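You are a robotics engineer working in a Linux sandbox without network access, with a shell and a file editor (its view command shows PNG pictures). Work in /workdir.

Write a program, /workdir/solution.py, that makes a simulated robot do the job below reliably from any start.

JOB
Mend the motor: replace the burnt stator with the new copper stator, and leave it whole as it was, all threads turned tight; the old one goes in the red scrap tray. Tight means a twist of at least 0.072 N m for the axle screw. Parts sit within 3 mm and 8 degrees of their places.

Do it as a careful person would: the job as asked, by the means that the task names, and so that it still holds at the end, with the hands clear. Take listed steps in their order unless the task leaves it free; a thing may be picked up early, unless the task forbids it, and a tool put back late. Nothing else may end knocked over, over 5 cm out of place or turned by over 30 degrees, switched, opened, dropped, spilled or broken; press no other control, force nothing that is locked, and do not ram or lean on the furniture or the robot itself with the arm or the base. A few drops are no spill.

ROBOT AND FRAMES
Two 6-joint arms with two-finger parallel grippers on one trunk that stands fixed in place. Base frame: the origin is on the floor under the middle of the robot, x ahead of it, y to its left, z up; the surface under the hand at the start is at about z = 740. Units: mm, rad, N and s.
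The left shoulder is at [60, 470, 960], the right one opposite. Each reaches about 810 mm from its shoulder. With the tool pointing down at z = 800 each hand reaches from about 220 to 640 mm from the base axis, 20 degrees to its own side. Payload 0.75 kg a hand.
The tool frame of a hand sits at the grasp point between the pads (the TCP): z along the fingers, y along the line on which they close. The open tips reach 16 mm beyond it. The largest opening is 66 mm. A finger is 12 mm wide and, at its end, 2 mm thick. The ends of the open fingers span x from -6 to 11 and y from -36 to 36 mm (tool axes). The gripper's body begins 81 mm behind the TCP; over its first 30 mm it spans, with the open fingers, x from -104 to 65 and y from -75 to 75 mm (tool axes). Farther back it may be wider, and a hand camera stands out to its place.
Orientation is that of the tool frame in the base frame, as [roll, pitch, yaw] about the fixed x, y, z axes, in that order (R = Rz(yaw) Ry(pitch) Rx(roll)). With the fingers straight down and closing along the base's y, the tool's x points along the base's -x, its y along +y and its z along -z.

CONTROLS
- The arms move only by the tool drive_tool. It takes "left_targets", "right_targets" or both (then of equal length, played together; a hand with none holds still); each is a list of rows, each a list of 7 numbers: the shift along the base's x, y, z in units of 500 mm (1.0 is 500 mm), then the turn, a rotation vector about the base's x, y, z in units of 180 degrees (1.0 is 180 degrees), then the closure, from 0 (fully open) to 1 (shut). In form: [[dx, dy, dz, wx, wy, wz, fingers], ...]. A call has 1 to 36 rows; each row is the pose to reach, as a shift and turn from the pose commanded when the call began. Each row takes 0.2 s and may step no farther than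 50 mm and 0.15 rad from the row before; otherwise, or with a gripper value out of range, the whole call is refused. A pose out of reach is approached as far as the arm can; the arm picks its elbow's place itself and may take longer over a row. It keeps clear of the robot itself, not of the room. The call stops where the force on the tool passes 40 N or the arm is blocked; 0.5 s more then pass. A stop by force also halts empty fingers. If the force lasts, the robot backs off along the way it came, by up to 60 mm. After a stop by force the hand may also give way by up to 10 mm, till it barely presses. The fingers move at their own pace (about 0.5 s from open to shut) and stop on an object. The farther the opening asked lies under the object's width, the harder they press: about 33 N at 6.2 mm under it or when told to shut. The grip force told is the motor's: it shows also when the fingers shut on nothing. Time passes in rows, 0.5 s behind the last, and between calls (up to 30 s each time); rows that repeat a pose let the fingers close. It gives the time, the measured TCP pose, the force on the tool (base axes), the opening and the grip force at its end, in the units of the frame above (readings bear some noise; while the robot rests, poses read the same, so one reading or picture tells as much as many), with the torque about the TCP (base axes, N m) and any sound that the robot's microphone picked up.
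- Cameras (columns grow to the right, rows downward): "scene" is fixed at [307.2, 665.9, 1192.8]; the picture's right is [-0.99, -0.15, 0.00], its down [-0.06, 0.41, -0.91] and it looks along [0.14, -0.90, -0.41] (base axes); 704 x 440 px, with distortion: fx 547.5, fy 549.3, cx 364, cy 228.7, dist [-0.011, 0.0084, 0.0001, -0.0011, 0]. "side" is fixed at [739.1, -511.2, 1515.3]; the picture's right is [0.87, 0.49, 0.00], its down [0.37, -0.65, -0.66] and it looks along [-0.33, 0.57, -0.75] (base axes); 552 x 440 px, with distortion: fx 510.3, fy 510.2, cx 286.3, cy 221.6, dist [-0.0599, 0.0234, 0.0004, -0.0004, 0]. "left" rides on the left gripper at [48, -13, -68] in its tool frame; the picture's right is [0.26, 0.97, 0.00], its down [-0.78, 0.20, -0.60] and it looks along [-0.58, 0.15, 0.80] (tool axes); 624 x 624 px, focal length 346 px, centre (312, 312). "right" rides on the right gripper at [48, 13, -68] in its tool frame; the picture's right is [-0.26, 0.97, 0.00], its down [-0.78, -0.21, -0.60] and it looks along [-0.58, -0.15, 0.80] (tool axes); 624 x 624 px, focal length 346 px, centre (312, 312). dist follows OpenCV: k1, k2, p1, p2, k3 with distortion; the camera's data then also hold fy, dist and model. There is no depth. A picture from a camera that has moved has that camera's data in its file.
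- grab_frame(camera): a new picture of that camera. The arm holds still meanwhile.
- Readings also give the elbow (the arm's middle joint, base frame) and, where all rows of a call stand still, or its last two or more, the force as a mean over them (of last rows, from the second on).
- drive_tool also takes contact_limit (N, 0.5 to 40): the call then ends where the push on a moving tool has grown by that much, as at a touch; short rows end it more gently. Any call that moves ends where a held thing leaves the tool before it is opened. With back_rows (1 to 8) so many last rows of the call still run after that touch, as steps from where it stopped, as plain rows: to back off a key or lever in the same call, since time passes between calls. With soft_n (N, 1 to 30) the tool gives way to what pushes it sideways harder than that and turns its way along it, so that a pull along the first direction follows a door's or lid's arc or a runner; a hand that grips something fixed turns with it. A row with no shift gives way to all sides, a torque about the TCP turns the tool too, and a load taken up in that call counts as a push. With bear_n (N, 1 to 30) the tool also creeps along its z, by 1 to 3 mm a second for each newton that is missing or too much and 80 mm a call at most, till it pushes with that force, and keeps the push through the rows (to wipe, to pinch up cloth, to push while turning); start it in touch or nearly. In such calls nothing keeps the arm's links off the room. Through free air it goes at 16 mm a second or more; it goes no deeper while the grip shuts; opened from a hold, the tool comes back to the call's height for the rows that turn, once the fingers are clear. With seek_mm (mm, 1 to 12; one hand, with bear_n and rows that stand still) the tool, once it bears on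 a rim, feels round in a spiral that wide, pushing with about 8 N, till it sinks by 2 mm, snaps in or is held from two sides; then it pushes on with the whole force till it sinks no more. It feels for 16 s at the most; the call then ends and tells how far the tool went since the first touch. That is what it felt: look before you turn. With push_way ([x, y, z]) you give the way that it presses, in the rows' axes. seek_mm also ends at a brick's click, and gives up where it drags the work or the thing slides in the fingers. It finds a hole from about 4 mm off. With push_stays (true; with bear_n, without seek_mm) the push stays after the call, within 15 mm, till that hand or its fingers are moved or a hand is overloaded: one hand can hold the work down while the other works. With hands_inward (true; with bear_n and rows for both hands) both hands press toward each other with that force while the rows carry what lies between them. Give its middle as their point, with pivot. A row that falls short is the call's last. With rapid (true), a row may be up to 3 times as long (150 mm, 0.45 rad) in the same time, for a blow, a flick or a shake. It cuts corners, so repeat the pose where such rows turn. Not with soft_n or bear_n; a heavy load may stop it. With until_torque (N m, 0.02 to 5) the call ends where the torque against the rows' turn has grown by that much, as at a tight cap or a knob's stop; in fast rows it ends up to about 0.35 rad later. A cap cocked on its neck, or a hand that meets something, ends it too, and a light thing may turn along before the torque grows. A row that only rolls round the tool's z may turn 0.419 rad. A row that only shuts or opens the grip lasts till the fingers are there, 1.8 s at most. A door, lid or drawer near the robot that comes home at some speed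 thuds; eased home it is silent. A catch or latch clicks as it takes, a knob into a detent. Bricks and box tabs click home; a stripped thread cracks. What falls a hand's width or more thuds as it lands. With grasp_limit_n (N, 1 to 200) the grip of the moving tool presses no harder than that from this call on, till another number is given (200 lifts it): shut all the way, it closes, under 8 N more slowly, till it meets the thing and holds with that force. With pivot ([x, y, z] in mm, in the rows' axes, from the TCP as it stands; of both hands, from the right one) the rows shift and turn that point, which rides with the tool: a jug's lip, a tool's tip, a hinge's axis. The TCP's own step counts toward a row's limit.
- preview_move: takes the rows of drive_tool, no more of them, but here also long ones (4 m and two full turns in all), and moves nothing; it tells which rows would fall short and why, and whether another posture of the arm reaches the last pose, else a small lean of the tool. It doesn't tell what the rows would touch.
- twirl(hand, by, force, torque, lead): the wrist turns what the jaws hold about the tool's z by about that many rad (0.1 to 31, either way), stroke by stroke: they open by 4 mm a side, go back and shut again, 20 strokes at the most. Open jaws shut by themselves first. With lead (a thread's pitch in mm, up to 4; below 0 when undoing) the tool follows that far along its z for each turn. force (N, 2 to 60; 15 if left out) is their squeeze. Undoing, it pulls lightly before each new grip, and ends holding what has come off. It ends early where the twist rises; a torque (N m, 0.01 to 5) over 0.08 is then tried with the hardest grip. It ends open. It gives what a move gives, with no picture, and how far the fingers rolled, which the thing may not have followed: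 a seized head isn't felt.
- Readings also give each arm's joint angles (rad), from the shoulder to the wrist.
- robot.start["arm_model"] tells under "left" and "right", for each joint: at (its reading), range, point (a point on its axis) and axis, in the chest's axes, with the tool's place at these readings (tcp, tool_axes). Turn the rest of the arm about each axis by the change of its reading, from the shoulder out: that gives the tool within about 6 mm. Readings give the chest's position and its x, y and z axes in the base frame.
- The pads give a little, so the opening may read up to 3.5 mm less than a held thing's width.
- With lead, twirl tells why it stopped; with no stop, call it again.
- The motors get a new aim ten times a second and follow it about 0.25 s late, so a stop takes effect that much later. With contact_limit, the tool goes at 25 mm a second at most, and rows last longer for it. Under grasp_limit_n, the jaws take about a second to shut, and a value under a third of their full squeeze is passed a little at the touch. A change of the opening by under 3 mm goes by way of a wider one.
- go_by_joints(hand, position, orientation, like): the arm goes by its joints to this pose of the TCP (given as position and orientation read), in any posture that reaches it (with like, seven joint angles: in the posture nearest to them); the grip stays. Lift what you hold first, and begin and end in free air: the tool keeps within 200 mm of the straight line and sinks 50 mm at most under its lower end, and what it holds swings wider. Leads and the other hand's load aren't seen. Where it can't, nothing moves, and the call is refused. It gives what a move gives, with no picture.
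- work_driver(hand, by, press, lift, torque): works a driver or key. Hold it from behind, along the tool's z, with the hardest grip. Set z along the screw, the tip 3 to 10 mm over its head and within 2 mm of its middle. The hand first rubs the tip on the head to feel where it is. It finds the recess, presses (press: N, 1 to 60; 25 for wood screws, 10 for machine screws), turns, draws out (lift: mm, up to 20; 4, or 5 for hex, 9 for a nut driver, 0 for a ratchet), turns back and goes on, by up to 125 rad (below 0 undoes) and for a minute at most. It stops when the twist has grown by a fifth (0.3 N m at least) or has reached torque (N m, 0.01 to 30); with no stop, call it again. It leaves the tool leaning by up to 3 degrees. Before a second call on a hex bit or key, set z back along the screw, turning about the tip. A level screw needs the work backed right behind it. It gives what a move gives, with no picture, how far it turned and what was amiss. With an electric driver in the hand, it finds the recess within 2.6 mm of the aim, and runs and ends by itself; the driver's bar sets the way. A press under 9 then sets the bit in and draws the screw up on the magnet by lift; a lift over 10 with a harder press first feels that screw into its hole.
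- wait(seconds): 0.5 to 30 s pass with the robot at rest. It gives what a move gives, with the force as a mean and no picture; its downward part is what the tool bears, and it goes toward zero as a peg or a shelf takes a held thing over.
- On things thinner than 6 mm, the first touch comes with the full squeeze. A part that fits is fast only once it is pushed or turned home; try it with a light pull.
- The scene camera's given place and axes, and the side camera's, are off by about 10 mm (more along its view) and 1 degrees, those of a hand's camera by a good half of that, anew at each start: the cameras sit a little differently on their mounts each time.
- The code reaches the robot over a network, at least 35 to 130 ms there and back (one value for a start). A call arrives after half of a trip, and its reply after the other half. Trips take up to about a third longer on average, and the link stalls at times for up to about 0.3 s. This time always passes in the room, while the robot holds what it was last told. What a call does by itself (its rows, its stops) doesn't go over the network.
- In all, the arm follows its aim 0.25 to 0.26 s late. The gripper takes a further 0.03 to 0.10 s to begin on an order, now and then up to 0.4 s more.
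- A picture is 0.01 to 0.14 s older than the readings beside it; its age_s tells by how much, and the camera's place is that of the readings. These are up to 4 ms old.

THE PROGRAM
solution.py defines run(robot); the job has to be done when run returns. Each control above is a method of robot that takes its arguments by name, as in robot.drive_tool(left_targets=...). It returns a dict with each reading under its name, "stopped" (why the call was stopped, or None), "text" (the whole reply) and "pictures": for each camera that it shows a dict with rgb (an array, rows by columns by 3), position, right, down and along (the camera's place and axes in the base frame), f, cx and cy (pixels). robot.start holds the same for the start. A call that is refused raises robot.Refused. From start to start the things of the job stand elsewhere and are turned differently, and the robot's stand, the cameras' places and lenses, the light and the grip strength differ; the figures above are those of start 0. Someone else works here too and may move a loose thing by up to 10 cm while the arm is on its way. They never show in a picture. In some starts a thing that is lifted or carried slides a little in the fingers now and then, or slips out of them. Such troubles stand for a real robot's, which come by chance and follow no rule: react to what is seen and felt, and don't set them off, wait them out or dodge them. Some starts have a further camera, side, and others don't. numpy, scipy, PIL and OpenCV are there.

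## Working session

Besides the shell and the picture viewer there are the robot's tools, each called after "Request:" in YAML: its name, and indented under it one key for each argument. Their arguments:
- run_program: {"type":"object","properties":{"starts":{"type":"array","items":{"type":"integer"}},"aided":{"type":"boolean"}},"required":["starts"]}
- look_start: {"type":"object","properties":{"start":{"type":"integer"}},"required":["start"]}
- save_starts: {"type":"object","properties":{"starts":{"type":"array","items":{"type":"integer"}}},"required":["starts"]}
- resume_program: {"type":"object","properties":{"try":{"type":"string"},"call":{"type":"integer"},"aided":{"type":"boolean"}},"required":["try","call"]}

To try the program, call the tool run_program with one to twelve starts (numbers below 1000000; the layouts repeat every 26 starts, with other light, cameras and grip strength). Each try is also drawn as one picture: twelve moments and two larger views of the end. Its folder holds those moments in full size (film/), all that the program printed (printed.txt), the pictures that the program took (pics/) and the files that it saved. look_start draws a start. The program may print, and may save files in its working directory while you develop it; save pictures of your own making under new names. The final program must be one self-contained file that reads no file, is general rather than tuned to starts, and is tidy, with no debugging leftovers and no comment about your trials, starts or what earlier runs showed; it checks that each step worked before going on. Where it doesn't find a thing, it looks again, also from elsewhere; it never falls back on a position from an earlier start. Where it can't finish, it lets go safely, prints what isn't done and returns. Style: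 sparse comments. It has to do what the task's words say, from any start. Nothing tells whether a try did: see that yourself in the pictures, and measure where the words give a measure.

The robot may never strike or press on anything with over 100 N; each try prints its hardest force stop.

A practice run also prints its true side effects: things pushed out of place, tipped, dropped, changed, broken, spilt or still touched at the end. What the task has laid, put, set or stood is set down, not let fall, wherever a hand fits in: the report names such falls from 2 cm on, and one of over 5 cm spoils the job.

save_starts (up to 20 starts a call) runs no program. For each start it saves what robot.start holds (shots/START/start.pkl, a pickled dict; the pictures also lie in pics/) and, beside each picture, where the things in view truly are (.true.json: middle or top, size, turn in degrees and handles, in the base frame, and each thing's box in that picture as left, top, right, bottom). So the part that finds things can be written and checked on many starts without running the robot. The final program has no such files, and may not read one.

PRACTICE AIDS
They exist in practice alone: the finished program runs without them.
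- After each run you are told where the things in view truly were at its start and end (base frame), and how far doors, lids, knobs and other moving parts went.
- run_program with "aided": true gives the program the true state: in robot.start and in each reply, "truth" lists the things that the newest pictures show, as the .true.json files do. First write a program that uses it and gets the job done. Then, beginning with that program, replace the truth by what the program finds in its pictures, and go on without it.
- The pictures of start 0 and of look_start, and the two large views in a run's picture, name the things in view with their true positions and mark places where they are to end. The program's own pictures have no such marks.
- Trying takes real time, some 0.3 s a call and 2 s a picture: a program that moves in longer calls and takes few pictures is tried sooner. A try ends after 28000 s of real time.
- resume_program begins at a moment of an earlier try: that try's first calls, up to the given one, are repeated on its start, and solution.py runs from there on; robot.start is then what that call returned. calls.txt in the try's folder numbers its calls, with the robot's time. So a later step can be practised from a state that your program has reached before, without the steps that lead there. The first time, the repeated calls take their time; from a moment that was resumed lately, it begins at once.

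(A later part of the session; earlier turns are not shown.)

```bash
cd /workdir && cat src/c_arm.py src/f_hands.py
```

```text
# Per joint, rad: half the play that friction leaves about the command, and the sag under the arm's weight.
PLAY = vec(2.5, 14, 6, 4, 5, 4) / 1000
SAG = vec(0, -22, -7, 0, 1, 0) / 1000
RUN_UP = vec(6, 12, 10, 12, 12, 12) / 1000
OPEN = 66.
ROLL = 2.9


class Stuck(Trouble):
    pass


class Lost(Trouble):
    def __init__(self, thing, how='is not where it was'):
        super().__init__(f'the {thing.name} {how}')
        self.thing = thing


class Arm:
    """One arm. Poses count from the top of the motor's plate, under the axle (the site), and are true ones:
    the readings are corrected by the joint offsets that the pictures reveal."""

    def __init__(self, robot, hand, state):
        self.robot, self.hand, self.state = robot, hand, state
        self.side = 1 if hand == 'left' else -1
        self.chain = Chain(robot.start['arm_model'][hand], np.array(robot.start['chest position']))
        self.site = np.eye(3), vec(0, 0, 750)
        self.offsets, self.sag, self.landings, self.heading = np.zeros(6), SAG, 0, np.zeros(6)
        self.aim, self.in_step, self.closure = self.q, False, 0.
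        self.load = self.held = None
        self.views = []
        picture = robot.start['pictures'][hand]
        given, (p, R) = Shot(picture), self.read_pose()
        self.given_mount = self.mount = R.T @ given.R, R.T @ (given.t - p)
        self.balance = white_balance(picture)
        self.mount_known = False
        self.measure_mount(picture)

    def reading(self, name):
        return self.state[f'{self.hand}_{name}']

    def read_pose(self):
        return np.array(self.reading('position'), float), Rotation.from_euler('xyz', self.reading('orientation')).as_matrix()

    def to_site(self, p, R=np.eye(3)):
        return (p - self.site[1]) @ self.site[0], self.site[0].T @ R

    def from_site(self, p, R):
        return p @ self.site[0].T + self.site[1], self.site[0] @ R

    def place(self, q):
        return self.to_site(*self.chain.forward(q + self.offsets)[:2])

    @property
    def q(self):
        return self.chain.inverse(*self.read_pose(), np.array(self.reading('joint angles'))[JOINTS])

    @property
    def pose(self):
        return self.place(self.q)

    @property
    def p(self):
        return self.pose[0]

    @property
    def R(self):
        return self.pose[1]

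    @property
    def width(self):
        return self.reading('gripper_width')

    def slack(self, p, R):
        return self.chain.slack(*self.from_site(p, R))

    def outward(self, p):
        """The yaw that looks from the shoulder toward p."""
        return azimuth(p - self.to_site(self.chain.shoulder)[0])

    def within_reach(self, p, R):
        """p, drawn toward the shoulder if it is too far off."""
        p, back = np.array(p, float), spin(self.outward(p))[:, 0] * 3
        for _ in range(200):
            if self.slack(p, R) > 5:
                break
            p -= back
        return p

    def leaned(self, p, R, slack):
        """R, with the tips swung outward as far as it takes to have this much slack."""
        angle = np.clip((slack - self.slack(p, R)) / self.chain.hand, 0, .15)
        return rot(-angle * spin(self.outward(p))[:, 1]) @ R

    def joints_for(self, p, R, near=None):
        return self.chain.inverse(*self.from_site(p, R), (self.q if near is None else near) + self.offsets) - self.offsets

    def posture(self, p, R):
        """Joint angles for a pose, with the wrist unwound."""
        outward = self.outward(p)
        return self.joints_for(p, R, vec(-self.side * outward, .3, 1.6, 0, 1.25, -self.side * wrap(outward - heading_of(R))))

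    def lose_step(self):
        self.aim, self.in_step = self.q + self.sag, False

    def note(self, reply):
        self.state.update({k: v for k, v in reply.items() if k.startswith(('left_', 'right_'))})
        return reply

    def jump(self, q):
        """Go by the joints, which also makes the commanded pose known exactly."""
        aim = q + self.sag
        p, R, _ = self.chain.forward(aim)
        try:
            reply = self.note(self.robot.go_by_joints(hand=self.hand, position=p.tolist(), like=np.insert(aim, 2, 0).tolist(),
                                                      orientation=Rotation.from_matrix(R).as_euler('xyz').tolist()))
        except self.robot.Refused:
            return
        self.aim, self.in_step = aim, True
        if reply['stopped']:
            self.lose_step()

    def play(self, aims, closures=None):
        """Send joint aims as rows of drive_tool; a step that is too long for a row is split."""
        closures = [self.closure] * len(aims) if closures is None else closures
        steps, last = [], self.aim
        for aim, closure in zip(aims, closures):
            (p0, R0, _), (p1, R1, _) = self.chain.forward(last), self.chain.forward(aim)
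            if self.in_step and np.abs(aim - last)[:5].max() < 1e-9:
                parts = int(abs(aim[5] - last[5]) / .415) + 1
            else:
                parts = int(max(norm(p1 - p0) / 44, norm(rotvec(R1 @ R0.T)) / .14, np.abs(aim - last).max() / .3)) + 1
            steps += [(last + (aim - last) * i / parts, closure) for i in range(1, parts + 1)]
            last = aim
        while steps:
            (p0, R0, _), rows = self.chain.forward(self.aim), []
            for aim, closure in steps[:36]:
                p, R, _ = self.chain.forward(aim)
                rows.append([*((p - p0) / 500).tolist(), *(rotvec(R @ R0.T) / np.pi).tolist(), float(closure)])
            try:
                reply = self.note(self.robot.drive_tool(**{self.hand + '_targets': rows}))
            except self.robot.Refused as refusal:
                self.lose_step()
                raise Trouble(f'a move was refused ({refusal})')
            self.aim, self.closure, steps = aim, closure, steps[36:]
            made = not reply['stopped'] and np.abs(self.q - aim).max() < .3
            if not made:
                self.lose_step()
                steps = []
            if self.load and self.width < self.load.width - 8:
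                self.load.fell = True
                raise Lost(self.let_go(), 'slipped out of the fingers')
        return made

    def follow(self, poses):
        qs = [self.q]
        for p, R in poses:
            qs.append(self.joints_for(p, R, qs[-1]))
        return qs

    def line(self, p, R, step):
        """Joint angles along the straight line to a pose, both ends included."""
        p0, R0 = self.pose
        turn = rotvec(R @ R0.T)
        count = int(max(norm(p - p0) / step, norm(turn) / .13)) + 1
        return self.follow((p0 + s * (p - p0), rot(s * turn) @ R0) for s in np.arange(1, count + 1) / count)

    def lead(self, qs):
        """Aims that take the joints through these angles in spite of sag and friction."""
        aims = []
        for before, q in zip(qs, qs[1:]):
            self.heading = np.where(np.abs(q - before) > 4e-4, np.sign(q - before), self.heading)
            aims.append(q + self.sag + self.heading * PLAY)
        return aims

    def learn(self, q):
        """The sag is a running mean of the misses since the arm came here."""
        self.landings += 1
        self.sag = self.sag + np.clip(q - self.q, -.025, .025) / min(self.landings + .7, 5)

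    def move(self, p, R, step=40.):
        return self.play(self.lead(self.line(p, R, step)))

    def land(self, p, R, side=.5, height=1., tries=6, rise=12 * UP, worst=30.):
        """Come down on a pose till it is met; friction repeats only when each joint arrives the same way."""
        goal = self.joints_for(p, R)
        back = self.joints_for(p + rise, R, goal) - goal
        back = np.where(np.abs(back) > .001, np.sign(back), 1) * np.maximum(np.abs(back), RUN_UP)
        for _ in range(tries):
            free = self.play(self.lead(self.line(p + rise, R, 25)[:-1] + [goal + back * s for s in (1, 1, .6, .25, 0)]))
            miss = self.p - p
            if not free or miss[2] > worst:
                return False
            self.learn(goal)
            if norm(miss[:2]) < side and abs(miss[2]) < height:
                break
        return norm(miss[:2]) < 2 * side and abs(miss[2]) < 2 * height

    def grip(self, width):
        return self.play([self.aim], [float(np.clip(1 - width / OPEN, 0, 1))])

    def roll(self, angle):
        return self.play([np.r_[self.aim[:5], angle]])

    def twist(self, angle):
        """Roll the wrist with no push left in the other joints."""
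        self.heading, easy = np.zeros(6), (self.q + self.sag)[:5]
        return self.play([np.r_[easy, self.aim[5]], np.r_[easy, angle]])

    def relax(self):
        """Take off whatever push the command still holds."""
        self.heading = np.zeros(6)
        self.play([self.q + self.sag])

    def lower(self, p, R):
        """Go straight down toward p for as long as the tool makes way; tells whether it got there."""
        height = self.p[2] - p[2]
        while True:
            self.move(p + max(height - 9, -6) * UP, R, step=2.5)
            before, height = height, self.p[2] - p[2]
            if height < 1.8 or before - height < 1.5 or norm((self.p - p)[:2]) > 3.5:
                return height < 1.8

    def hold(self, part):
        p, R = self.pose
        self.load, self.held, part.fell = part, (R.T @ part.R, (part.t - p) @ R), False

    def carry_along(self):
        p, R = self.pose
        self.load.R, self.load.t = R @ self.held[0], p + R @ self.held[1]

    def let_go(self):
        self.carry_along()
        part, self.load = self.load, None
        return part

    def measure_mount(self, picture):
        R, t, share = find_mount(picture, *self.given_mount, self.width)
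        if share > .85:
            self.mount, self.mount_known = (R, t), True

    def look(self):
        picture = self.robot.grab_frame(camera=self.hand)['pictures'][self.hand]
        if not self.mount_known and self.width > OPEN - 3:
            self.measure_mount(picture)
        shot = Shot(picture, balance=self.balance)
        shot.q = self.q
        self.place_camera(shot)
        cover_fingers(shot, *self.pose, self.width)
        return shot

    def place_camera(self, shot):
        p, R = self.place(shot.q)
        shot.R, shot.t = R @ self.mount[0], p + R @ self.mount[1]

    def shift_site(self, by):
        self.site = self.site[0], self.site[1] + self.site[0] @ by

    def calibrate(self, shot, fit):
        """Work out the joint offsets and the site anew, with one more view of the motor."""
        p, R = self.place(shot.q)
        noise = np.diag(vec(.4, .4, .5, .002, .002, .003) ** 2)
        weight = np.linalg.inv(np.linalg.inv(fit.information + np.diag(vec(1, 1, 1, 100, 100, 100) * 1e-3)) + noise)
        axes = np.kron(np.eye(2), self.site[0])
        self.views.append((shot.q, R.T @ fit.R, R.T @ (fit.t - p), axes @ weight @ axes.T))
        for _ in range(3):
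            H = np.diag(np.r_[[1 / .04 ** 2] * 6, 1e-6, 1e-6, 1 / 3 ** 2, 1e-3])
            b = H @ np.r_[self.offsets, 0, 0, self.site[1][2] - 750, 0]
            for q, R_seen, t_seen, weight in self.views:
                p, R, J = self.chain.forward(q + self.offsets)
                e = np.r_[p + R @ t_seen - self.site[1], rotvec(R @ R_seen @ self.site[0].T)]
                A = np.c_[J, -np.eye(6)[:, [0, 1, 2, 5]]]
                A[:3, :6] += np.cross(J[3:].T, R @ t_seen).T
                H, b = H + A.T @ weight @ A, b + A.T @ weight @ e
            x = -np.linalg.solve(H, b)
            self.offsets = self.offsets + x[:6]
            self.site = spin(x[9]) @ self.site[0], self.site[1] + x[6:9]


PAD = vec(3, 0, 10)
MARGIN = 14.
HOVER = 45.
CEILING = 280.
# Base x, y and yaw from which the right hand sees the table; the left hand's are their mirror images.
LOOKOUTS = ((300, -400, -.6), (300, -330, 0), (440, -330, -.3), (440, -230, 0), (300, -120, .3), (300, -10, 1))


class Hands:
    """Looking, moving, taking and setting down, with either arm."""

    def __init__(self, robot):
        state = dict(robot.start)
        self.right, self.left = Arm(robot, 'right', state), Arm(robot, 'left', state)
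        self.bell, self.bearing, self.burnt, self.copper = Bell(), Bearing(), BurntStator(), NewStator(mounted=False)
        self.tray = Tray()
        self.bench = Bench((self.bell, self.bearing, self.burnt, self.copper), self.tray)
        self.busy = None
        self.heading, self.lean = None, 0.

    def travel(self, arm, p, R):
        """Go to a pose, as low as clears what stands on the way."""
        if self.busy not in (None, arm):
            self.rest(self.busy)
        self.busy = arm
        if norm(p - arm.p) > 70:
            arm.sag, arm.landings = SAG, 0
        (p0, R0), q0, q1 = arm.pose, arm.q, arm.posture(arm.within_reach(p, R), R)
        shares = np.linspace(0, 1, int(max(norm(p - p0) / 12, np.abs(q1 - q0).max() / .06)) + 2)
        turns = np.array([arm.place(q0 + s * (q1 - q0))[1] for s in shares])
        line = p0 + shares[:, None] * (p - p0)
        for height in np.r_[np.arange(min(p0[2], p[2]), CEILING, 8), CEILING]:
            path = np.array([arm.within_reach(np.r_[a[:2], max(a[2], height)], Q) for a, Q in zip(line, turns)])
            if self.bench.clearance(arm, path, turns, arm.width).min() > MARGIN:
                break
        free = path[0][2] < p0[2] + 2 or arm.move(path[0], R0, step=20)
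        free = free and arm.play(arm.lead(arm.follow(list(zip(path, turns))[::-2][::-1][1:] or [(path[-1], R)])))
        free = free and (path[-1][2] < p[2] + 2 or arm.move(arm.within_reach(p, R), R, step=20))
        if not free:
            raise Trouble(f'the {arm.hand} hand was stopped on its way')
        if not arm.in_step:
            arm.jump(q1)

    def rest(self, arm):
        self.travel(arm, *arm.to_site(vec(300, 400 * arm.side, 1020), facing(0)))
        self.busy = None

    def look(self, arm):
        """A picture; what the hand holds is measured in it, then masked."""
        shot = arm.look()
        if arm.load:
            part = arm.load
            arm.carry_along()
            part.measured = not part.vague and self.measure_load(arm, shot)
            cover(shot, part.body() * 1.05 @ part.R.T + part.t)
        return shot

    def measure_load(self, arm, shot):
        part, axes = arm.load, arm.R
        fit = part.fit(shot, part.R, part.t, (7, .4, 9), (.02, .46, .2), axes)
        if not fit:
            return False
        turn = between(fit.R[:, 2], part.R[:, 2])
        if norm(turn) < .06:
            fit = part.fit(shot, rot(turn) @ fit.R, fit.t, (1, .4, 1), (.008, .008, .05), axes) or fit
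        part.R, part.t = fit.R, fit.t
        arm.hold(part)
        return True

    def look_at(self, arm, place, height, back=0., turn=0.):
        R = facing(arm.outward(place) + turn)
        p = arm.within_reach(place + height * UP + back * R[:, 0], R)
        while p[2] < CEILING and self.bench.clearance(arm, p, R, OPEN) < MARGIN:
            p = arm.within_reach(p + 8 * UP, R)
        self.travel(arm, p, R)
        if not arm.load and arm.width < OPEN - 3:
            arm.grip(OPEN)
        return self.look(arm)

    def best_find(self, thing, shots):
        fits = [fit for shot in shots for fit in thing.search(shot) if self.bench.on_table(fit.t)]
        fits = [fit for fit in fits if not thing.vague or self.bench.gap(fit.t, (thing,)) > 0]
        return max(fits, key=Fit.score, default=None)

    def sight(self, thing, shot, shift=8.):
        """Measure a thing anew; tells how far it is from where it was thought to be."""
        fit = thing.fit(shot, thing.R, thing.t, (shift, shift, .5 if thing.vague else 4), (.015, .015, .55))
        if not fit:
            raise Lost(thing)
        moved = norm((fit.t - thing.t)[:2])
        thing.adopt(fit, shot)
        return moved

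    def anchor(self, arm, shot):
        """Put the site where this picture shows the motor's base."""
        prior = [2, 2, .01, .002, .002, .01]
        fit = fit_outline(shot.greyness(), base_outline, np.eye(3), np.zeros(3), prior, (9, 6, 4, 2.5, 1.5, 1.5))
        if fit.share > .6 and fit.count > 25:
            arm.shift_site(fit.t)
            arm.place_camera(shot)
            if arm.load:
                arm.carry_along()

    def nearer_arm(self, place):
        return self.right if self.right.slack(place, facing(self.right.outward(place), .4)) > 0 else self.left

    def hunt(self, thing):
        """Look for a thing round its last place, then all over the table."""
        def shots():
            if last is not None:
                arm = self.busy or self.nearer_arm(last)
                for height, back, turn in ((120, 30, 0), (170, 90, 0), (170, 30, 1.2), (170, 30, -1.2)):
                    yield self.look_at(arm, last * [1, 1, 0], height, back, turn)
            for arm in (self.right, self.left):
                for x, y, yaw in LOOKOUTS:
                    self.travel(arm, *arm.to_site(vec(x, -y * arm.side, 1000), facing(-yaw * arm.side)))
                    yield self.look(arm)

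        last = thing.t
        for shot in shots():
            seated = isinstance(thing, Part) and thing.search_axle(shot)
            fit = seated or self.best_find(thing, [shot])
            if fit:
                thing.R, thing.t = fit.R, fit.t
                self.bench.add(shot)
                if thing.vague and not seated:
                    thing.t = shot.drop(shot.project(thing.t), self.bench.floor(thing.t) + thing.height)
                elif isinstance(thing, Part) and not thing.vague:
                    self.inspect(thing)
                return
        raise Trouble(f"can't find the {thing.name}")

    def inspect(self, part):
        """Tilt shows best at a slant, so look from two sides."""
        arm, finds = self.nearer_arm(part.t), []
        for turn in (0, -1.1, 1.1):
            shot = self.look_at(arm, part.t, 65, 40, turn)
            fit = part.fit(shot, levelled(part.R), part.t, (14, 14, 9), part.doubt)
            if fit:
                slant = np.arccos(unit(shot.t - fit.t) @ fit.R[:, 2])
                finds.append((min(slant, .6) + fit.share, fit, shot))
                if len(finds) > 1 or (slant > .45 and fit.share > .85):
                    break
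        if not finds:
            raise Lost(part)
        part.adopt(*max(finds, key=lambda find: find[0])[1:])
        part.inspected = True

    def costs(self, arm, p, R, width, skip=()):
        """How awkward it is to work at these places with the tool's axes R; infinite where it can't be done."""
        p = np.atleast_2d(p)
        bend, roll = arm.chain.wrist(*arm.from_site(p, R))
        slack = np.minimum(arm.slack(p, R), arm.slack(p + 25 * UP, R))
        costs = np.where((slack > 6) & (bend > .05) & (roll < 2.65), np.maximum(14 - slack, 0) * .03 + 3 * (bend < .3), np.inf)
        costs += .3 * (abs(wrap(heading_of(R) - self.heading)) if arm is self.right and self.heading is not None else roll)
        able = np.isfinite(costs)
        if able.any():
            at, above = (self.bench.clearance(arm, p[able] + rise * UP, R, width, skip) for rise in (0, 10))
            costs[able] += np.where(at > -3, .15 * np.maximum(10 - above, 0), np.inf)
        return costs

    @staticmethod
    def grasp(part, yaw, lean):
        R = part.R @ facing(yaw, lean)
        return part.t - part.depth * part.R[:, 2] - R @ PAD, R

    def best_grasp(self, arm, part):
        """Cost, yaw and lean of the easiest grasp; the yaws put the pads on a stator's teeth."""
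        return min((4 * abs(lean) + self.costs(arm, *self.grasp(part, yaw, lean), part.opening, (part,))[0], yaw, lean)
                   for lean in np.arange(self.lean * (arm is self.right), .65, .1) for yaw in np.arange(12) * np.pi / 6)

    def take(self, arm, part):
        cost, yaw, lean = self.best_grasp(arm, part)
        if cost == np.inf:
            raise Trouble(f"the {arm.hand} hand can't get at the {part.name}")
        mounted = part.mounted
        arm.grip(part.opening)
        p, R = self.grasp(part, yaw, lean)
        self.travel(arm, p + HOVER * part.R[:, 2], R)
        for rise, side in ((24, 3.), (0, 1.), (None, 0)):
            shot = arm.look()
            if part.on_axle:
                self.anchor(arm, shot)
            if not (mounted and part.vague) and self.sight(part, shot) > (5 if rise is None else 12):
                raise Lost(part, 'has been moved')
            if rise is not None:
                p, R = self.grasp(part, yaw, lean)
                arm.land(p + rise * part.R[:, 2], R, side, 1.5 * side, 6, 12 * part.R[:, 2], worst=9)
        if norm(arm.p - p) > 5:
            raise Trouble(f"the fingers don't get round the {part.name}")
        arm.grip(0)
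        if abs(arm.width - part.width) > 2.5:
            raise Lost(part, "isn't in the grip as it should be")
        arm.hold(part)
        arm.held[1][1] = 0
        self.lift(arm, mounted)

    def lift(self, arm, mounted):
        part, (p, R) = arm.load, arm.pose
        under = FLANGE[0] + part.radius + 6 - norm(part.t[:2])
        clear = max(AXLE + 10 + part.height - part.t[2], 20) if part.on_axle else 20
        if mounted:
            for rise in (8, 14, 19):
                arm.move(p + rise * UP, R, step=4)
                if arm.p[2] > p[2] + 6.5:
                    break
            else:
                arm.move(p, R, step=4)
                self.release(arm)
                part.R, part.t = levelled(part.R), part.seat * UP
                raise Stuck(f"the {part.name} doesn't come up")
        elif under > 0 and part.t[2] < FLANGE[1]:
            p = p + under * unit(part.t * [1, 1, 0]) + 2 * UP
            arm.move(p, R, step=3)
        arm.move(arm.within_reach(p + clear * UP, R), R, step=6)

    def release(self, arm):
        arm.relax()
        part = arm.let_go()
        arm.grip(part.opening)
        p, R = arm.pose
        arm.move(arm.within_reach(p + HOVER * UP, R), R, step=12)

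    def best_set_down(self, arm, places, costs):
        """Cost, place and tool axes of the easiest way to stand the load on one of the places."""
        order = np.argsort(costs)
        flat = rot(between(arm.R @ arm.held[0][:, 2], UP)) @ arm.R
        best = np.inf, None, None
        for base in [spin(-heading_of(flat)) @ flat] + [facing(0, lean) for lean in np.arange(0, .65, .1)]:
            tipped = tilt(base @ arm.held[0])
            for yaw in np.arange(12) * np.pi / 6 if tipped < .32 else ():
                R, extra = spin(yaw) @ base, 5 * tipped
                able = order[(arm.slack(self.standing(arm, places[order], R), R) > 6) & (costs[order] + extra < best[0])][:40]
                if len(able):
                    total = costs[able] + extra + self.costs(arm, self.standing(arm, places[able], R), R, arm.load.opening)
                    if total.min() < best[0]:
                        best = total.min(), places[able[total.argmin()]], R
        return best

    @staticmethod
    def standing(arm, place, R):
        """The tool's position at which its load just touches the ground at place."""
        body = (arm.load.body() @ arm.held[0].T + arm.held[1]) @ R.T
        return place - np.r_[body[:, :2].mean(0), body[:, 2].min()]

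    def set_down(self, arm, place, R):
        p = self.standing(arm, place, R)
        arm.land(p + 10 * UP, R, 3, 3, 2)
        free = arm.reading('contact_force')[2]
        for depth in (5, 10, 15, 20):
            made = arm.move(p - depth * UP, R, step=4)
            if not made or arm.p[2] - p[2] > 3.5 - depth or arm.reading('contact_force')[2] > free + 10:
                break
        if arm.p[2] - p[2] > 4.5:
            arm.move(p + 30 * UP, R, step=10)
            return False
        part = arm.load
        self.release(arm)
        part.R, part.t = levelled(part.R), np.r_[part.t[:2], place[2] + part.height]
        return True

    def park(self, arm, taker):
        """Stand the load on the bare table, where the arm taker can take it straight from above."""
        part = arm.load
        for _ in range(5):
            arm.carry_along()
            places, room = self.bench.spots(part)
            costs = np.linalg.norm(places[:, :2] - part.t[:2], axis=1) / 200 + np.maximum(40 - room, 0) / 25
            costs += np.clip(16 - taker.slack(places + 20 * UP, DOWN), 0, None) / 12
            for other in self.bench.parts:
                if other is not part and other.t is not None and not other.mounted:
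                    apart = 140 if other is self.copper else 90
                    costs += np.maximum(apart - np.linalg.norm(places - other.t, axis=1), 0) / 40
            cost, place, R = self.best_set_down(arm, places, costs)
            if cost == np.inf:
                break
            self.travel(arm, self.standing(arm, place, R) + 40 * UP, R)
            bare = self.look(arm).share('table', place + grid((part.radius + 4,) * 2 + (0,), 4), unseen=1.)
            if bare > .85 and self.set_down(arm, place, R):
                return self.sight(part, arm.look())
            self.bench.rule_out(place, 30)
        raise Trouble(f'no place to put the {part.name}')
```

```bash
cd /workdir && cat src/d_things.py src/e_bench.py main.py; cat dbg.py
```

```text
# Sizes of the motor, from the top of its plate.
TABLE = -10.
PLATE = (45.1, 60.1)
FLANGE = (24.5, 25.)
AXLE = 61.
WASHER = 67.
SCREW = 71.3
DRIVER = 152.


def base_outline(eye):
    return joined(unhidden(frame(*PLATE, -1.2), eye, 26.5, 18, 60), near_side(ring(FLANGE[0], 23.2), eye))


def motor_outline(eye):
    return unhidden(joined(base_outline(eye), far_side(ring(24.45, 57.7), eye)), eye, 10, 58, SCREW)


def spot_motor(shot, yaws):
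    """The best fit of the whole motor to any blue patch of the bell's size that has the table around it."""
    best, shifts, prior = None, grid((12, 12, 0), 2), [20] * 3 + [.1] * 3
    for top, area, _ in shot.blobs('blue', 56):
        if 900 < area < 3600 and shot.share('table', top * [1, 1, 0] + ring(105, TABLE)[0]) > .4:
            guesses = [(*best_shift(shot, motor_outline, spin(yaw), top * [1, 1, 0], shifts), yaw) for yaw in yaws]
            for t, _, yaw in sorted(guesses, key=lambda g: -g[1])[:3]:
                fit = fit_outline(shot.greyness(), motor_outline, spin(yaw), t, prior, (10, 7, 5, 3, 2, 1.5, 1.5))
                if fit.share > .6 and fit.count > (best.count if best else 100):
                    best = fit
    return best


def spot_driver(shot):
    """The place of a yellow cap that has a dark handle under it."""
    for cap, area, _ in shot.blobs('yellow', DRIVER - 10):
        handle = cap - np.outer(np.arange(18, 56, 3), UP)
        if 300 < area < 1100 and shot.share('dark', handle) + shot.share('yellow', handle) > .6:
            return cap


def coverage(shot, tint, areas, R, places):
    """For each place of a thing, how much more of its first areas than of its second ones is tinted."""
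    shares = []
    for P in areas:
        p = shot.project(places[:, None] + P @ R.T)
        seen = shot.sees(p)
        shares.append((sample(tint, p) * seen).sum(1) / np.maximum(seen.sum(1), .6 * len(P)))
    return shares[0] - shares[1]


class Thing:
    """Something of known shape and colour. Its frame (R, t) has its origin in the middle of its top."""
    period, vague = 0., False
    least_match, least_share = .3, .5

    def __init__(self):
        self.R, self.t = np.eye(3), None

    def prepare(self, shot, t):
        """The picture to fit edges in, and how much each of its pixels has the thing's colour."""
        return shot, cv2.GaussianBlur(shot.coloured(self.colour), (0, 0), 1.5)

    def fit(self, shot, R, t, shift, turn, axes=np.eye(3)):
        """The pose that the picture shows within about shift and turn (along these axes) of R, t; None if it isn't there."""
        shot, tint = self.prepare(shot, t)
        areas, shift, turn = self.areas((shot.t - t) @ R), vec(*shift), vec(*turn)
        sight = rot(between(UP, unit(t - shot.t))) * [1, 1, 2.5]

        def places(middle, count, step):
            P = middle + grid((count * step,) * 3, step) @ sight.T
            return P[(np.abs((P - t) @ axes) <= shift + 1.5 * step).all(1) | (P == middle).all(1)]

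        def best(turns, places):
            scores = [coverage(shot, tint, areas, Q, places) for Q in turns]
            i, k = np.unravel_index(np.argmax(scores), np.shape(scores))
            return turns[i], places[k], scores[i][k]

        spins = [R @ spin(a) for a in np.unique(np.arange(-4, 5) * self.period / 9) if abs(a) <= turn[2]]
        turns = [rot(axes @ w) @ S for w in grid(turn * [1, 1, 0], .15) if norm(w) <= turn.max() for S in spins]
        R1, t1, _ = best(spins, places(t, 5, self.step))
        for step in (self.step / 2, self.step / 3):
            R1, t1, _ = best(turns, t1 + grid((step, step, 0), step) @ sight.T)
            R1, t1, _ = best([R1], places(t1, 3, step))
        both = np.kron(np.eye(2), axes)
        prior = both @ np.diag(1 / np.r_[shift, turn[:2], turn[2] if self.period else .001] ** 2) @ both.T
        reaches = np.maximum(self.step * shot.f[0] / norm(t - shot.t) * vec(1, .7, .5, .35, 0, 0), (3, 2.5, 2, 2, 1.5, 1.5))
        starts = [(R, t)] + [(R1, t1 + depth * (t1 - shot.t)) for depth in (0, -.03, .03)]
        fit = max((fit_outline(shot, self.outline, *start, prior, reaches, (R, t)) for start in starts), key=lambda f: f.count)
        fit.match = coverage(shot, tint, areas, fit.R, fit.t[None])[0]
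        return fit if fit.match > self.least_match and fit.share > self.least_share else None

    def adopt(self, fit, shot):
        self.R, self.t = levelled(fit.R) if tilt(fit.R) < .1 else fit.R, fit.t


class Tray(Thing):
    name, colour = 'scrap tray', 'red'
    half, height, floor = (65., 50.), 32., TABLE + 4
    period, step = np.pi, 5.
    least_match = .6

    def outline(self, eye, grow=0.):
        a, b = np.add(self.half, grow)
        return joined(far_side(frame(a, b, 0, 16), eye), near_side(frame(a, b, -self.height, 16), eye))

    def areas(self, eye):
        return self.outline(eye, -7)[0], self.outline(eye, 7)[0]

    def places(self, inset):
        """Places on its floor that keep this far from its walls."""
        return grid((*np.subtract(self.half, 3 + inset), 0), 4) @ self.R.T + np.r_[self.t[:2], self.floor]

    def holds(self, place):
        return (np.abs((place - self.t) @ self.R)[:2] < self.half).all() and place[2] < self.t[2] + 10

    def search(self, shot):
        for t, area, hull in shot.blobs(self.colour, TABLE + self.height / 2, 4):
            if 7000 < area < 30000:
                for quarter in (0, 90):
                    R = spin(np.radians(cv2.minAreaRect(hull)[2] + quarter))
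                    fit = self.fit(shot, R, np.r_[t[:2], TABLE + self.height], (25, 25, 3), (.02, .02, .3))
                    if fit:
                        yield fit


class Part(Thing):
    """A part of the motor. Its top sits at seat; going on, it first touches entry higher. It is gripped depth below its top."""
    doubt = .46, .46, 1

    def __init__(self, mounted=True):
        self.R, self.t = np.eye(3), vec(0, 0, self.seat) if mounted else None
        self.home = np.eye(3)
        self.inspected = self.measured = self.fell = False

    def body(self):
        """Points round its top and its foot, in its own frame."""
        return np.vstack([ring(self.radius, z, 16)[0] for z in (0, -self.height)])

    @property
    def mounted(self):
        return self.on_axle and norm(self.t - [0, 0, self.seat]) < 3 and tilt(self.R) < .1

    @property
    def on_axle(self):
        """Seated, or perched anywhere over the flange."""
        return self.t is not None and norm(self.t[:2]) < FLANGE[0]

    def search(self, shot, top=None):
        """Fits to all patches of the right colour and size, with the top at this height or as on the table."""
        top = top or TABLE + 5 + self.height
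        for t, area, _ in shot.blobs(self.colour, top - self.patch_depth, 4):
            if self.patch[0] < area < self.patch[1]:
                fit = self.fit(shot, levelled(self.R), np.r_[t[:2], top], (self.radius / 2, self.radius / 2, 7), self.doubt)
                if fit:
                    yield fit

    def search_axle(self, shot):
        fits = [fit for top in self.seat + np.arange(0, self.entry + 5, 10) for fit in self.search(shot, top)]
        return max((fit for fit in fits if norm(fit.t[:2]) < FLANGE[0]), key=Fit.score, default=None)


class Stator(Part):
    radius, height, seat, entry, depth, width, opening = 20., 17., 42., 36., 7., 39.6, 56.
    period, step, patch, patch_depth = np.pi / 6, 2., (550, 2600), 2.
    sides = repeated(joined(segment((11, -1.87, -.55), (17, -3.16, -.55)), segment((17, 3.16, -.55), (11, 1.87, -.55))), 12)
    ends = repeated(segment((19, -2.5, -.6), (19, 2.5, -.6)), 12)
    windings = around([[r, y * r / 17, -1] for r in (11, 14, 17) for y in (-2, 0, 2)], 12)
    slots = around([[13, 0, -1], [17, 0, -1]] @ spin(np.pi / 12).T, 12)


class NewStator(Stator):
    name, colour = 'copper stator', 'copper'
    step, least_match, least_share = 1.5, .2, .55

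    def prepare(self, shot, t):
        """Closing the dark lines between the wires leaves the edges of the windings."""
        size = int(np.clip(.5 * shot.f[0] / norm(t - shot.t) + .5, 1, 3))
        shot = shot.redrawn(cv2.morphologyEx(shot.image, cv2.MORPH_CLOSE, disc(size)))
        red, green, blue = cv2.split(shot.image)
        orange = cv2.GaussianBlur(np.minimum(red - blue, 2.5 * (green - blue)), (0, 0), 1)
        return shot, np.clip(orange / 110, 0, 1)

    def outline(self, eye):
        return joined(ring(7.8, 0, 30), ring(4.33, 0, 18), self.sides, self.ends)

    def areas(self, eye):
        return self.windings, np.vstack([self.slots, ring(21.5, -1, 24)[0], ring(6.3, 0, 18)[0]])


class BurntStator(Stator):
    name, colour = 'burnt stator', 'black'
    patch_depth, least_match, doubt, vague = 6., .52, (.02, .02, .01), True

    def prepare(self, shot, t):
        return shot.redrawn(60 * np.log(shot.image + 8)), super().prepare(shot, t)[1]

    def outline(self, eye, grow=0.):
        return joined(far_side(ring(19.8 + grow, -1.5), eye), near_side(ring(19.8 + grow, -15.5), eye))

    def areas(self, eye):
        return self.windings, self.outline(eye, 3)[0]

    def search_axle(self, shot):
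        """The bare flange is evenly dark; this stator on it shows twelve slots."""
        t = self.seat * UP
        p = shot.project(t + ring(15, -1, 96)[0] + grid((2, 2, 0), 1)[:, None])
        value = sample(shot.image.max(2), p)
        light, dark = np.log(value + 8), (value < 82) & shot.sees(p)
        steps = np.clip(light - np.roll(light, 4, 1), -.3, .3) * (dark & np.roll(dark, 4, 1))
        if np.abs(np.fft.rfft(steps)[:, 12]).max() / 48 > .08:
            return Fit(self.home, t, 1., 0, None)


class Bearing(Part):
    name, colour = 'bearing', 'red'
    radius, height, seat, entry, depth, width, opening = 11., 11., 53., 19., 3., 20.4, 36.
    step, patch, patch_depth = 1., (130, 420), 0.

    def outline(self, eye):
        return joined(far_side(ring(11.08, -.54, 40), eye), near_side(ring(11.08, -10.32, 40), eye),
                      ring(8.8, -.23, 36), ring(6.24, -.23, 30), ring(4.41, 0, 20))

    def areas(self, eye):
        return ring(7.5, -.2, 30)[0], np.vstack([ring(10, 0, 20)[0], ring(5, 0, 20)[0]])


class Bell(Part):
    """The rotor bell; the washer and the loose screw ride on it."""
    name, colour = 'rotor bell', 'blue'
    radius, height, seat, entry, depth, width, opening = 24.3, 32., 58., 16., 12., 48.2, OPEN
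    period, step, patch, patch_depth = np.pi / 3, 2., (1000, 3600), 2.
    holes = repeated((ring(4.66, 0, 12)[0] + [0, 15, 0], ring(4.66, 0, 12)[1]), 6)

    def in_view(self, edge, eye):
        return unhidden(unhidden(edge, eye, 10, 0, 9), eye, 6, 9, 19)

    def outline(self, eye):
        return joined(self.in_view(joined(far_side(ring(24.3, 0), eye), near_side(self.holes, eye)), eye),
                      near_side(ring(24.5, -9.3, 48), eye), near_side(ring(24.5, -32.6, 48), eye))

    def areas(self, eye):
        face = np.vstack([ring(21.8, 0, 36)[0], around([[12, 0, 0], [15, 0, 0], [18, 0, 0]], 6)])
        holes = around([[0, 12.5, 0], [0, 17, 0], [2.3, 14.8, 0], [-2.3, 14.8, 0]], 6)
        return (self.in_view((face, face), eye)[0],
                np.vstack([self.in_view((holes, holes), eye)[0], far_side(ring(26.5, 0, 36), eye)[0], ring(6, 9, 8)[0]]))


class Washer(Part):
    """The brass washer with the loose screw in it; handled only if it hasn't stayed in its place on the bell."""
    name, colour = 'washer', 'brass'
    radius, height, seat, entry, depth, width, opening = 8.5, 9., WASHER, 10., 1.5, 16.5, 34.
    step, patch, patch_depth = 1., (120, 400), 1.
    least_match, least_share = .45, .45

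    def prepare(self, shot, t):
        red, green, blue = cv2.split(shot.image)
        gold = np.minimum((red - blue) / 2, 2 * (red - .9 * green)) / (red + green + blue + 30)
        return shot.redrawn(np.dstack([400 * np.clip(gold, -.03, .15)] * 2)), np.clip(gold / .07, 0, 1)

    def outline(self, eye):
        return joined(unhidden(ring(8.83, -.5, 48), eye, 5, 0, 6), near_side(ring(8.83, -6.8, 32), eye))

    def areas(self, eye):
        return [unhidden(ring(radius, 0, 36), eye, 5, 0, 6)[0] for radius in (7.2, 10.5)]

    def adopt(self, fit, shot):
        """Its height and tilt show poorly, but follow from its place: just off the middle, it leans on the axle's end."""
        pixel = shot.project(fit.t)
        off = shot.drop(pixel, self.seat + 1) * [1, 1, 0]
        lean = .24 * (2.5 < norm(off) < 13)
        self.R = rot(lean * np.cross(UP, unit(off)))
        on_bell = norm(fit.t[:2]) < Bell.radius
        self.t = shot.drop(pixel, self.seat + 8 * lean if on_bell else max(fit.t[2], TABLE + self.height))


class Screw(Thing):
    """The head of the axle screw, grey on the brass washer."""
    name, length, step, least_share = 'screw', 19.3, .5, .35

    def prepare(self, shot, t):
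        return shot.greyness(), np.clip((shot.greyness().image[..., 0] - 90) / 75, 0, 1)

    def outline(self, eye, grow=0.):
        return joined(far_side(ring(4.45 + grow, -.8, 32), eye), near_side(ring(4.62 + grow, -3.2, 32), eye))

    def areas(self, eye):
        return np.vstack([self.outline(eye, -grow)[0] for grow in (.6, 1.5)]), self.outline(eye, .8)[0]

    def stance(self, shots):
        """How well the pictures match it upright in the axle's hole, how well leaning on the rim, and which way."""
        def match(R, places):
            return np.mean([coverage(shot, tint, self.areas((shot.t - places[0]) @ R), R, places)
                            for shot, tint in zip(shots, tints)], 0).max()

        tints, leans = [self.prepare(shot, None)[1] for shot in shots], []
        for way in ring(1, 0, 24)[0]:
            tips = np.array([out * way + (AXLE + up) * UP for out, up in ((-1, -3), (-1, -1.5), (-1, 0), (1.5, 1), (3, 1))])
            for R in (rot(angle * np.cross(UP, way)) for angle in np.arange(.2, .65, .1)):
                leans.append((match(R, tips + self.length * R[:, 2]), azimuth(way)))
        return match(np.eye(3), np.outer(SCREW + np.arange(-1, 7, .7), UP)), *max(leans)

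    def recess(self, shot):
        """The fine detail of the head's top as seen from straight above, at 10 px a mm."""
        P = (grid((35, 35, 0), 1) / 10 + self.t).reshape(71, 71, 3)
        top = sample(shot.image.mean(2), shot.project(P))
        return cv2.GaussianBlur(top, (0, 0), 2) - cv2.GaussianBlur(top, (0, 0), 3)


def likeness(a, b):
    return float(cv2.matchTemplate(a, b[15:-15, 15:-15], cv2.TM_CCOEFF_NORMED).max())


def hand_points(arm, width):
    """Points on the hand and on what it holds, in tool axes, and the room that each should keep."""
    near = [[x, side * (width / 2 + y), TIP - d] for d in (0, 6, 13, 22, 32, 44, 58, 72, 86)
            for x in (-1.6 - .36 * d, 3, 8.1 + .2 * d) for y in (0, 2 + .44 * d) for side in (-1, 1)]
    if arm.load:
        near += list(arm.load.body() @ arm.held[0].T + arm.held[1])
    far = np.vstack([grid((18, 27, 0), 9) + [52, -13 * arm.side, -58], grid((85, 75, 0), 15) + [-24, 0, -81],
                     grid((0, 75, 0), 15) + [65, 0, -81], grid((0, 75, 0), 15) + [-135, 0, -111], ring(60, -200, 12)[0]])
    return np.vstack([near, far]), np.r_[np.zeros(len(near)), np.full(len(far), 8.)]


class Bench:
    """What stands on the table. Ground that never showed the table's colour counts as taken."""
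    CELL, HALF = 4., (440, 640, 0)

    def __init__(self, parts, tray):
        self.parts, self.tray, self.driver = parts, tray, None
        self.cells = (grid(self.HALF, self.CELL) + [0, 0, TABLE]).reshape(int(2 * self.HALF[0] / self.CELL) + 1, -1, 3)
        self.free = np.zeros(self.cells.shape[:2], bool)
        self.ground = self.inside = self.room = None

    def add(self, shot):
        p = shot.project(self.cells)
        table = cv2.erode(shot.coloured('table'), disc(2))
        self.free |= (sample(table, p) > .9) & shot.sees(p) & (unit(self.cells - shot.t)[..., 2] < -.4)
        cap = spot_driver(shot)
        self.driver = self.driver if cap is None else cap
        self.redraw()

    def redraw(self):
        """Small patches of taken ground are low things, like the driver's holder; large ones rise, like the leaflet."""
        holder = self.from_driver(self.cells) < 86
        known = holder | (np.min([self.beside(self.cells, solid) for solid in self.solids()], 0) < 8)
        taken = (~self.free & ~known).astype(np.uint8)
        large = cv2.morphologyEx(taken, cv2.MORPH_OPEN, disc(int(70 / self.CELL)))
        self.inside = self.CELL * cv2.distanceTransform(large, cv2.DIST_L2, 5)
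        rows = np.arange(len(large))[:, None]
        edge = np.maximum.accumulate(np.where(large, -1, rows))
        depth = cv2.dilate(self.CELL * (rows - edge) * (edge >= 0), np.ones((1, 31))) * large
        low = 8 * taken + 17 * (holder & ~self.free)
        self.ground = TABLE + np.clip(1.4 * cv2.dilate(np.maximum(self.inside, depth), np.ones((1, 7))), low, 265)
        self.room = self.CELL * cv2.distanceTransform(self.free.astype(np.uint8), cv2.DIST_L2, 5)

    def from_driver(self, P):
        return np.linalg.norm(P[..., :2] - (np.inf if self.driver is None else self.driver[:2]), axis=-1)

    def rule_out(self, place, radius):
        self.free &= np.linalg.norm(self.cells[..., :2] - place[:2], axis=-1) > radius
        self.redraw()

    def cell(self, P):
        i = np.rint((P[..., :2] + self.HALF[:2]) / self.CELL).astype(int)
        return tuple(np.clip(i[..., k], 0, self.free.shape[k] - 1) for k in (0, 1))

    def on_table(self, place):
        return self.inside[self.cell(place)] < 11

    def solids(self, skip=()):
        """Upright prisms with rounded corners: middle, axes, half sizes, corner radius and top."""
        axle, square = np.zeros(3), np.eye(3)
        solids = [(axle, square, np.add(PLATE, 1), 0, 0), (axle, square, 0, *FLANGE), (axle, square, 0, 7, AXLE)]
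        if self.driver is not None:
            solids += [(self.driver, square, 0, 34, 46), (self.driver, square, 0, 17, DRIVER)]
        if self.tray.t is not None:
            (a, b), R, t = self.tray.half, self.tray.R, self.tray.t
            solids.append((t, R, (a, b), 0, self.tray.floor))
            solids += [(t + side * R @ wall, R, half, 1.5, TABLE + self.tray.height) for side in (-1, 1)
                       for wall, half in ((vec(a - 1.5, 0, 0), (0, b)), (vec(0, b - 1.5, 0), (a, 0)))]
        for part in self.parts:
            if part.t is not None and part not in skip:
                solids.append((part.t, square, 0, part.radius, part.t[2] + part.radius * np.sin(tilt(part.R))))
                if isinstance(part, Bell):
                    solids.append((part.t, square, 0, 9, part.t[2] + 18))
        return solids

    @staticmethod
    def beside(P, solid):
        middle, R, half, radius, _ = solid
        return np.linalg.norm(np.maximum(np.abs((P[..., :2] - middle[:2]) @ R[:2, :2]) - half, 0), axis=-1) - radius

    def floor(self, place):
        return max([TABLE] + [solid[4] for solid in self.solids(self.parts) if self.beside(place, solid) < 0])

    def gap(self, P, skip=()):
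        gap = (P[..., 2] - self.ground[self.cell(P)]) * np.where(self.inside[self.cell(P)] > 6, .6, 1)
        for solid in self.solids(skip):
            side, over = self.beside(P, solid) - 2, P[..., 2] - solid[4]
            gap = np.minimum(gap, np.where((side > 0) & (over > 0), np.hypot(side, over), np.maximum(side, over)))
        return gap

    def clearance(self, arm, p, R, width, skip=()):
        """The least room that the hand has at each of these poses."""
        points, room = hand_points(arm, width)
        return (self.gap(p[..., None, :] + points @ np.swapaxes(R, -1, -2), (*skip, arm.load)) - room).min(-1)

    def spots(self, part):
        """Places on the bare table for a part, with the room around it at each."""
        places = self.cells[::3, ::3]
        rooms = [self.beside(places, solid) for solid in self.solids((part,))]
        room = np.min(rooms + [self.room[::3, ::3] + 4, self.from_driver(places) - 85], 0) - part.radius
        return places[room > 10], room[room > 10]


def run(robot):
    job = Job(robot)
    steps = job.steps()
    try:
        while steps:
            job.attempt(*steps[0][1:])
            steps.pop(0)
    except Exception as trouble:
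        print(f'Gave up: {trouble}. Not done: ' + '; '.join(step[0] for step in steps) + '.')
    try:
        job.attempt(job.withdraw)
    except Exception as trouble:
        print(f'The hands are not clear: {trouble}.')


import resource, pickle, builtins, time, os, sys, types, traceback
np.set_printoptions(precision=2, suppress=True, linewidth=220)
LOG = []
_G = globals()
_f = open('out.txt', 'w')
def print(*a, **k):
    builtins.print(*a, **k, file=_f, flush=True)
NAMES = {'washer': 'brass cup washer', 'rotor bell': 'rotor bell', 'bearing': 'ball bearing', 'copper stator': 'copper stator', 'burnt stator': 'burnt stator', 'scrap tray': 'red scrap tray'}
class Spy:
    def __init__(s, robot):
        global SPY
        SPY = s; s.r = robot; s.start = robot.start; s.Refused = robot.Refused; s.known = {}; s.n = 0; s.t = 0; s.motor = None; s.take(robot.start)
    def take(s, r):
        s.t = r.get('t', s.t)
        for t in r.get('truth') or []:
            if 'centre' in t: s.known[t['name']] = dict(t, n=s.n)
        if s.motor is None and 'rotor bell' in s.known: s.motor = np.array(s.known['rotor bell']['centre']) * [1, 1, 0] + [0, 0, 750]
    def __getattr__(s, name):
        f = getattr(s.r, name)
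        def g(**k):
            s.n += 1
            if s.n > MAX_CALLS: raise RuntimeError('too many calls')
            try: r = f(**k)
            except s.Refused as e:
                print('  #%d %s REFUSED' % (s.n, name), e); raise
            s.take(r)
            extra = [l for l in r['text'].split('\n') if not l.startswith(('left_', 'right_', 'chest', 't:', 'taken', 'right joints', 'left joints', 'stopped in'))]
            if extra or r['stopped']: print('  #%d %.0fs %s' % (s.n, s.t, name), {a: b for a, b in k.items() if 'targets' not in a and name != 'go_by_joints'}, r['stopped'], extra)
            return r
        return g
    def true(s, name):
        t = s.known.get(NAMES.get(name, name))
        return '' if not t else 'TRUE %s y%d t%d (%d)' % (np.array(t['centre']) - s.motor, t['yaw'], t['tilt'], s.n - t['n'])
TAG = ['']
def wrapm(cls, name, after=None, before=None):
    f = getattr(cls, name)
    def g(self, *a, **k):
        n = SPY.n
        if before: before(self, *a, **k)
        r = f(self, *a, **k)
        if after: after(self, r, SPY.n - n, *a, **k)
        return r
    setattr(cls, name, g)
def _lk(self, s, n):
    s.log = dict(n=SPY.n, hand=self.hand, tag=TAG[0], R=s.R, t=s.t, q=s.q, w=self.width, pose=self.pose, site=self.site, balance=self.balance, held=self.load and self.held, load=self.load and self.load.name,
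        truth={k: (v['centre'], v['yaw'], v['tilt']) for k, v in SPY.known.items()}, motor=SPY.motor, mount=self.mount, offsets=self.offsets, time=SPY.t, fits=[]); LOG.append(s.log)
wrapm(Arm, 'look', _lk)
wrapm(Arm, 'place_camera', lambda self, r, n, s: hasattr(s, 'log') and s.log.update(R=s.R, t=s.t, pose=self.place(s.q), site=self.site))
wrapm(Arm, 'land', lambda self, r, n, p, R, *a, **k: print('      land', r, n, 'at', p, 'miss', self.p - p, np.degrees(rotvec(self.R @ R.T)).round(1), 'sag', (self.sag * 1000).round(0)))
wrapm(Arm, 'calibrate', lambda self, r, n, s, f: print('    cal', self.hand, '%.2f' % f.share, f.count, f.t, 'site', self.site[1], np.degrees(self.offsets)))
wrapm(Arm, 'shift_site', lambda self, r, n, by: print('      shift', by))
def _fit(self, f, n, shot, R, t, *a, **k):
    if f and hasattr(shot, 'log'):
        P = self.outline((shot.t - f.t) @ f.R)[0]; shot.log['marks'] = np.vstack([shot.log.get('marks', np.zeros((0, 2))), shot.project(P @ f.R.T + f.t)]); shot.log['fits'].append((self.name, f.R, f.t))
    if TAG[0] != 'survey': print('      #%d fit' % SPY.n, self.name, *(('m%.2f s%.2f n%d' % (f.match, f.share, f.count), f.t, 'd', f.t - t, np.degrees(between(UP, f.R[:, 2]))[:2].round(1), 'y%.1f' % np.degrees(azimuth(f.R[:, 0]))) if f else ('NONE', t)), SPY.true(self.name))
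wrapm(Thing, 'fit', _fit)
wrapm(Hands, 'travel', lambda self, r, n, arm, p, R: print('    #%d travel' % SPY.n, arm.hand, n, p.round(0), 'yaw %.0f lean %.0f' % (np.degrees(heading_of(R)), np.degrees(tilt(R))), 'miss', (arm.p - p).round(0)))
wrapm(Hands, 'best_grasp', lambda self, r, n, arm, part: print('    grasp', arm.hand, part.name, np.array(r)))
wrapm(Hands, 'best_set_down', lambda self, r, n, arm, *a: print('    spot', arm.hand, '%.2f' % r[0], r[1]))
wrapm(Hands, 'lift', lambda self, r, n, arm, m: print('    lifted', arm.p, 'w', arm.width, 'held', arm.held[1]), lambda self, arm, m: print('    #%d gripped' % SPY.n, arm.p, 'w', arm.width))
wrapm(Hands, 'measure_load', lambda self, r, n, arm, s: print('      held', arm.held[1], np.degrees(between(-UP, arm.held[0][:, 2]))[:2].round(1), 'w', arm.width))
wrapm(Hands, 'release', None, lambda self, arm: (arm.carry_along(), print('    #%d release at' % SPY.n, arm.load.t, 'F', arm.reading('contact_force'))))
wrapm(Hands, 'hunt', None, lambda self, t: print('  HUNT', t.name, t.t))
wrapm(Screw, 'stance', lambda self, r, n, shots: print('    #%d STANCE %.2f %.2f %.0f' % (SPY.n, r[0], r[1], np.degrees(r[2])), SPY.true('axle screw'), SPY.true('brass cup washer')))
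wrapm(Job, 'find_screw', lambda self, r, n, shot: print('    #%d screw %.2f' % (SPY.n, self.screw.t[2] - SCREW if r else 99), SPY.true('axle screw'), SPY.true('brass cup washer')))
wrapm(Job, 'pinch', lambda self, r, n, *a: print('    pinch', r, n, 'w', self.right.width, self.right.p, self.right.reading('contact_force'), 'grip', self.right.reading('finger_force'), SPY.true('rotor bell')))
wrapm(Arm, 'twist', lambda self, r, n, a: print('    twist', r, '%.2f of %.2f' % (self.q[5], a), self.p, 'w', self.width, 'F', self.reading('contact_force'), 'T', self.reading('torque')))
wrapm(Arm, 'lower', lambda self, r, n, p, R: print('    lower', r, n, self.p - p, 'F', self.reading('contact_force')))
TRACE = []
_play = Arm.play
def _pl(self, aims, *a, **k):
    a0, q0, n, step = self.aim, self.q, SPY.n, self.in_step
    try: return _play(self, aims, *a, **k)
    finally: TRACE.append(dict(n=SPY.n, hand=self.hand, a0=a0, q0=q0, aims=np.array(aims), a1=self.aim, q=self.q, raw=np.array(self.reading('joint angles'))[JOINTS], load=self.load and self.load.name, by=sys._getframe(1).f_code.co_name, sag=self.sag, step=step, F=self.reading('contact_force'), w=self.width, p=self.p))
Arm.play = _pl
_likeness = likeness
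def likeness(a, b):
    r = _likeness(a, b); print('    likeness %.3f' % r); return r
def _reg():
    m = types.ModuleType(_G['__name__']); m.__dict__.update(_G); sys.modules[_G['__name__']] = m
def save(job, i):
    _reg(); job.right.robot = job.left.robot = None
    pickle.dump((SPY.n, SPY.motor, SPY.known, job), open('state_%s.pkl' % i, 'wb')); job.right.robot = job.left.robot = SPY
def load(path):
    _reg(); SPY.n, SPY.motor, SPY.known, job = pickle.load(open(path, 'rb')); job.right.robot = job.left.robot = SPY
    job.__dict__.setdefault('washer', Washer())
    return job
RESUME = None
TROUBLES = [0]
_recover = Job.recover
def _rec(self):
    TROUBLES[0] += 1
    if TROUBLES[0] > MAX_TROUBLES: raise RuntimeError('too many troubles')
    _recover(self)
Job.recover = _rec
MAX_TROUBLES = 6
MAX_CALLS = 650
STOP = 99
def run(robot):
    robot = Spy(robot); t0 = time.time()
    try:
        global RESUME
        if isinstance(RESUME, list):
            RESUME = min(RESUME, key=lambda r: (lambda j: norm(np.array(j.right.state['right_position']) - robot.start['right_position']) + norm(np.array(j.right.state['left_position']) - robot.start['left_position']))(load('/workdir/runs/%s/state_%d.pkl' % r))); print('resumed', RESUME)
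        job, first = (load('/workdir/runs/%s/state_%d.pkl' % RESUME), RESUME[1]) if RESUME else (Job(robot), 0)
        for i, (name, *step) in enumerate(job.steps() + [('withdraw', job.withdraw)]):
            if i < first or STOP <= i: continue
            save(job, i); TAG[0] = step[0].__name__ + (' ' + step[1].name if step[1:] else '')
            print('STEP %d %s: call %d, %.0f s, real %.0f s' % (i, name, SPY.n, SPY.t, time.time() - t0))
            job.attempt(*step)
            if i == 0: print('   things', job.tray.t, job.copper.t, 'driver', job.bench.driver, 'heading', np.degrees(job.heading), 'lean %.2f' % job.lean, job.right.mount_known, job.left.mount_known)
        print('DONE call %d, %.0f s, real %.0f s, cpu %.0f s, %.0f MB' % (SPY.n, SPY.t, time.time() - t0, time.process_time(), resource.getrusage(0).ru_maxrss / 1024))
    except Exception: print(traceback.format_exc())
    finally: pickle.dump(LOG, open('log.pkl', 'wb')); pickle.dump(TRACE, open('trace.pkl', 'wb'))
```

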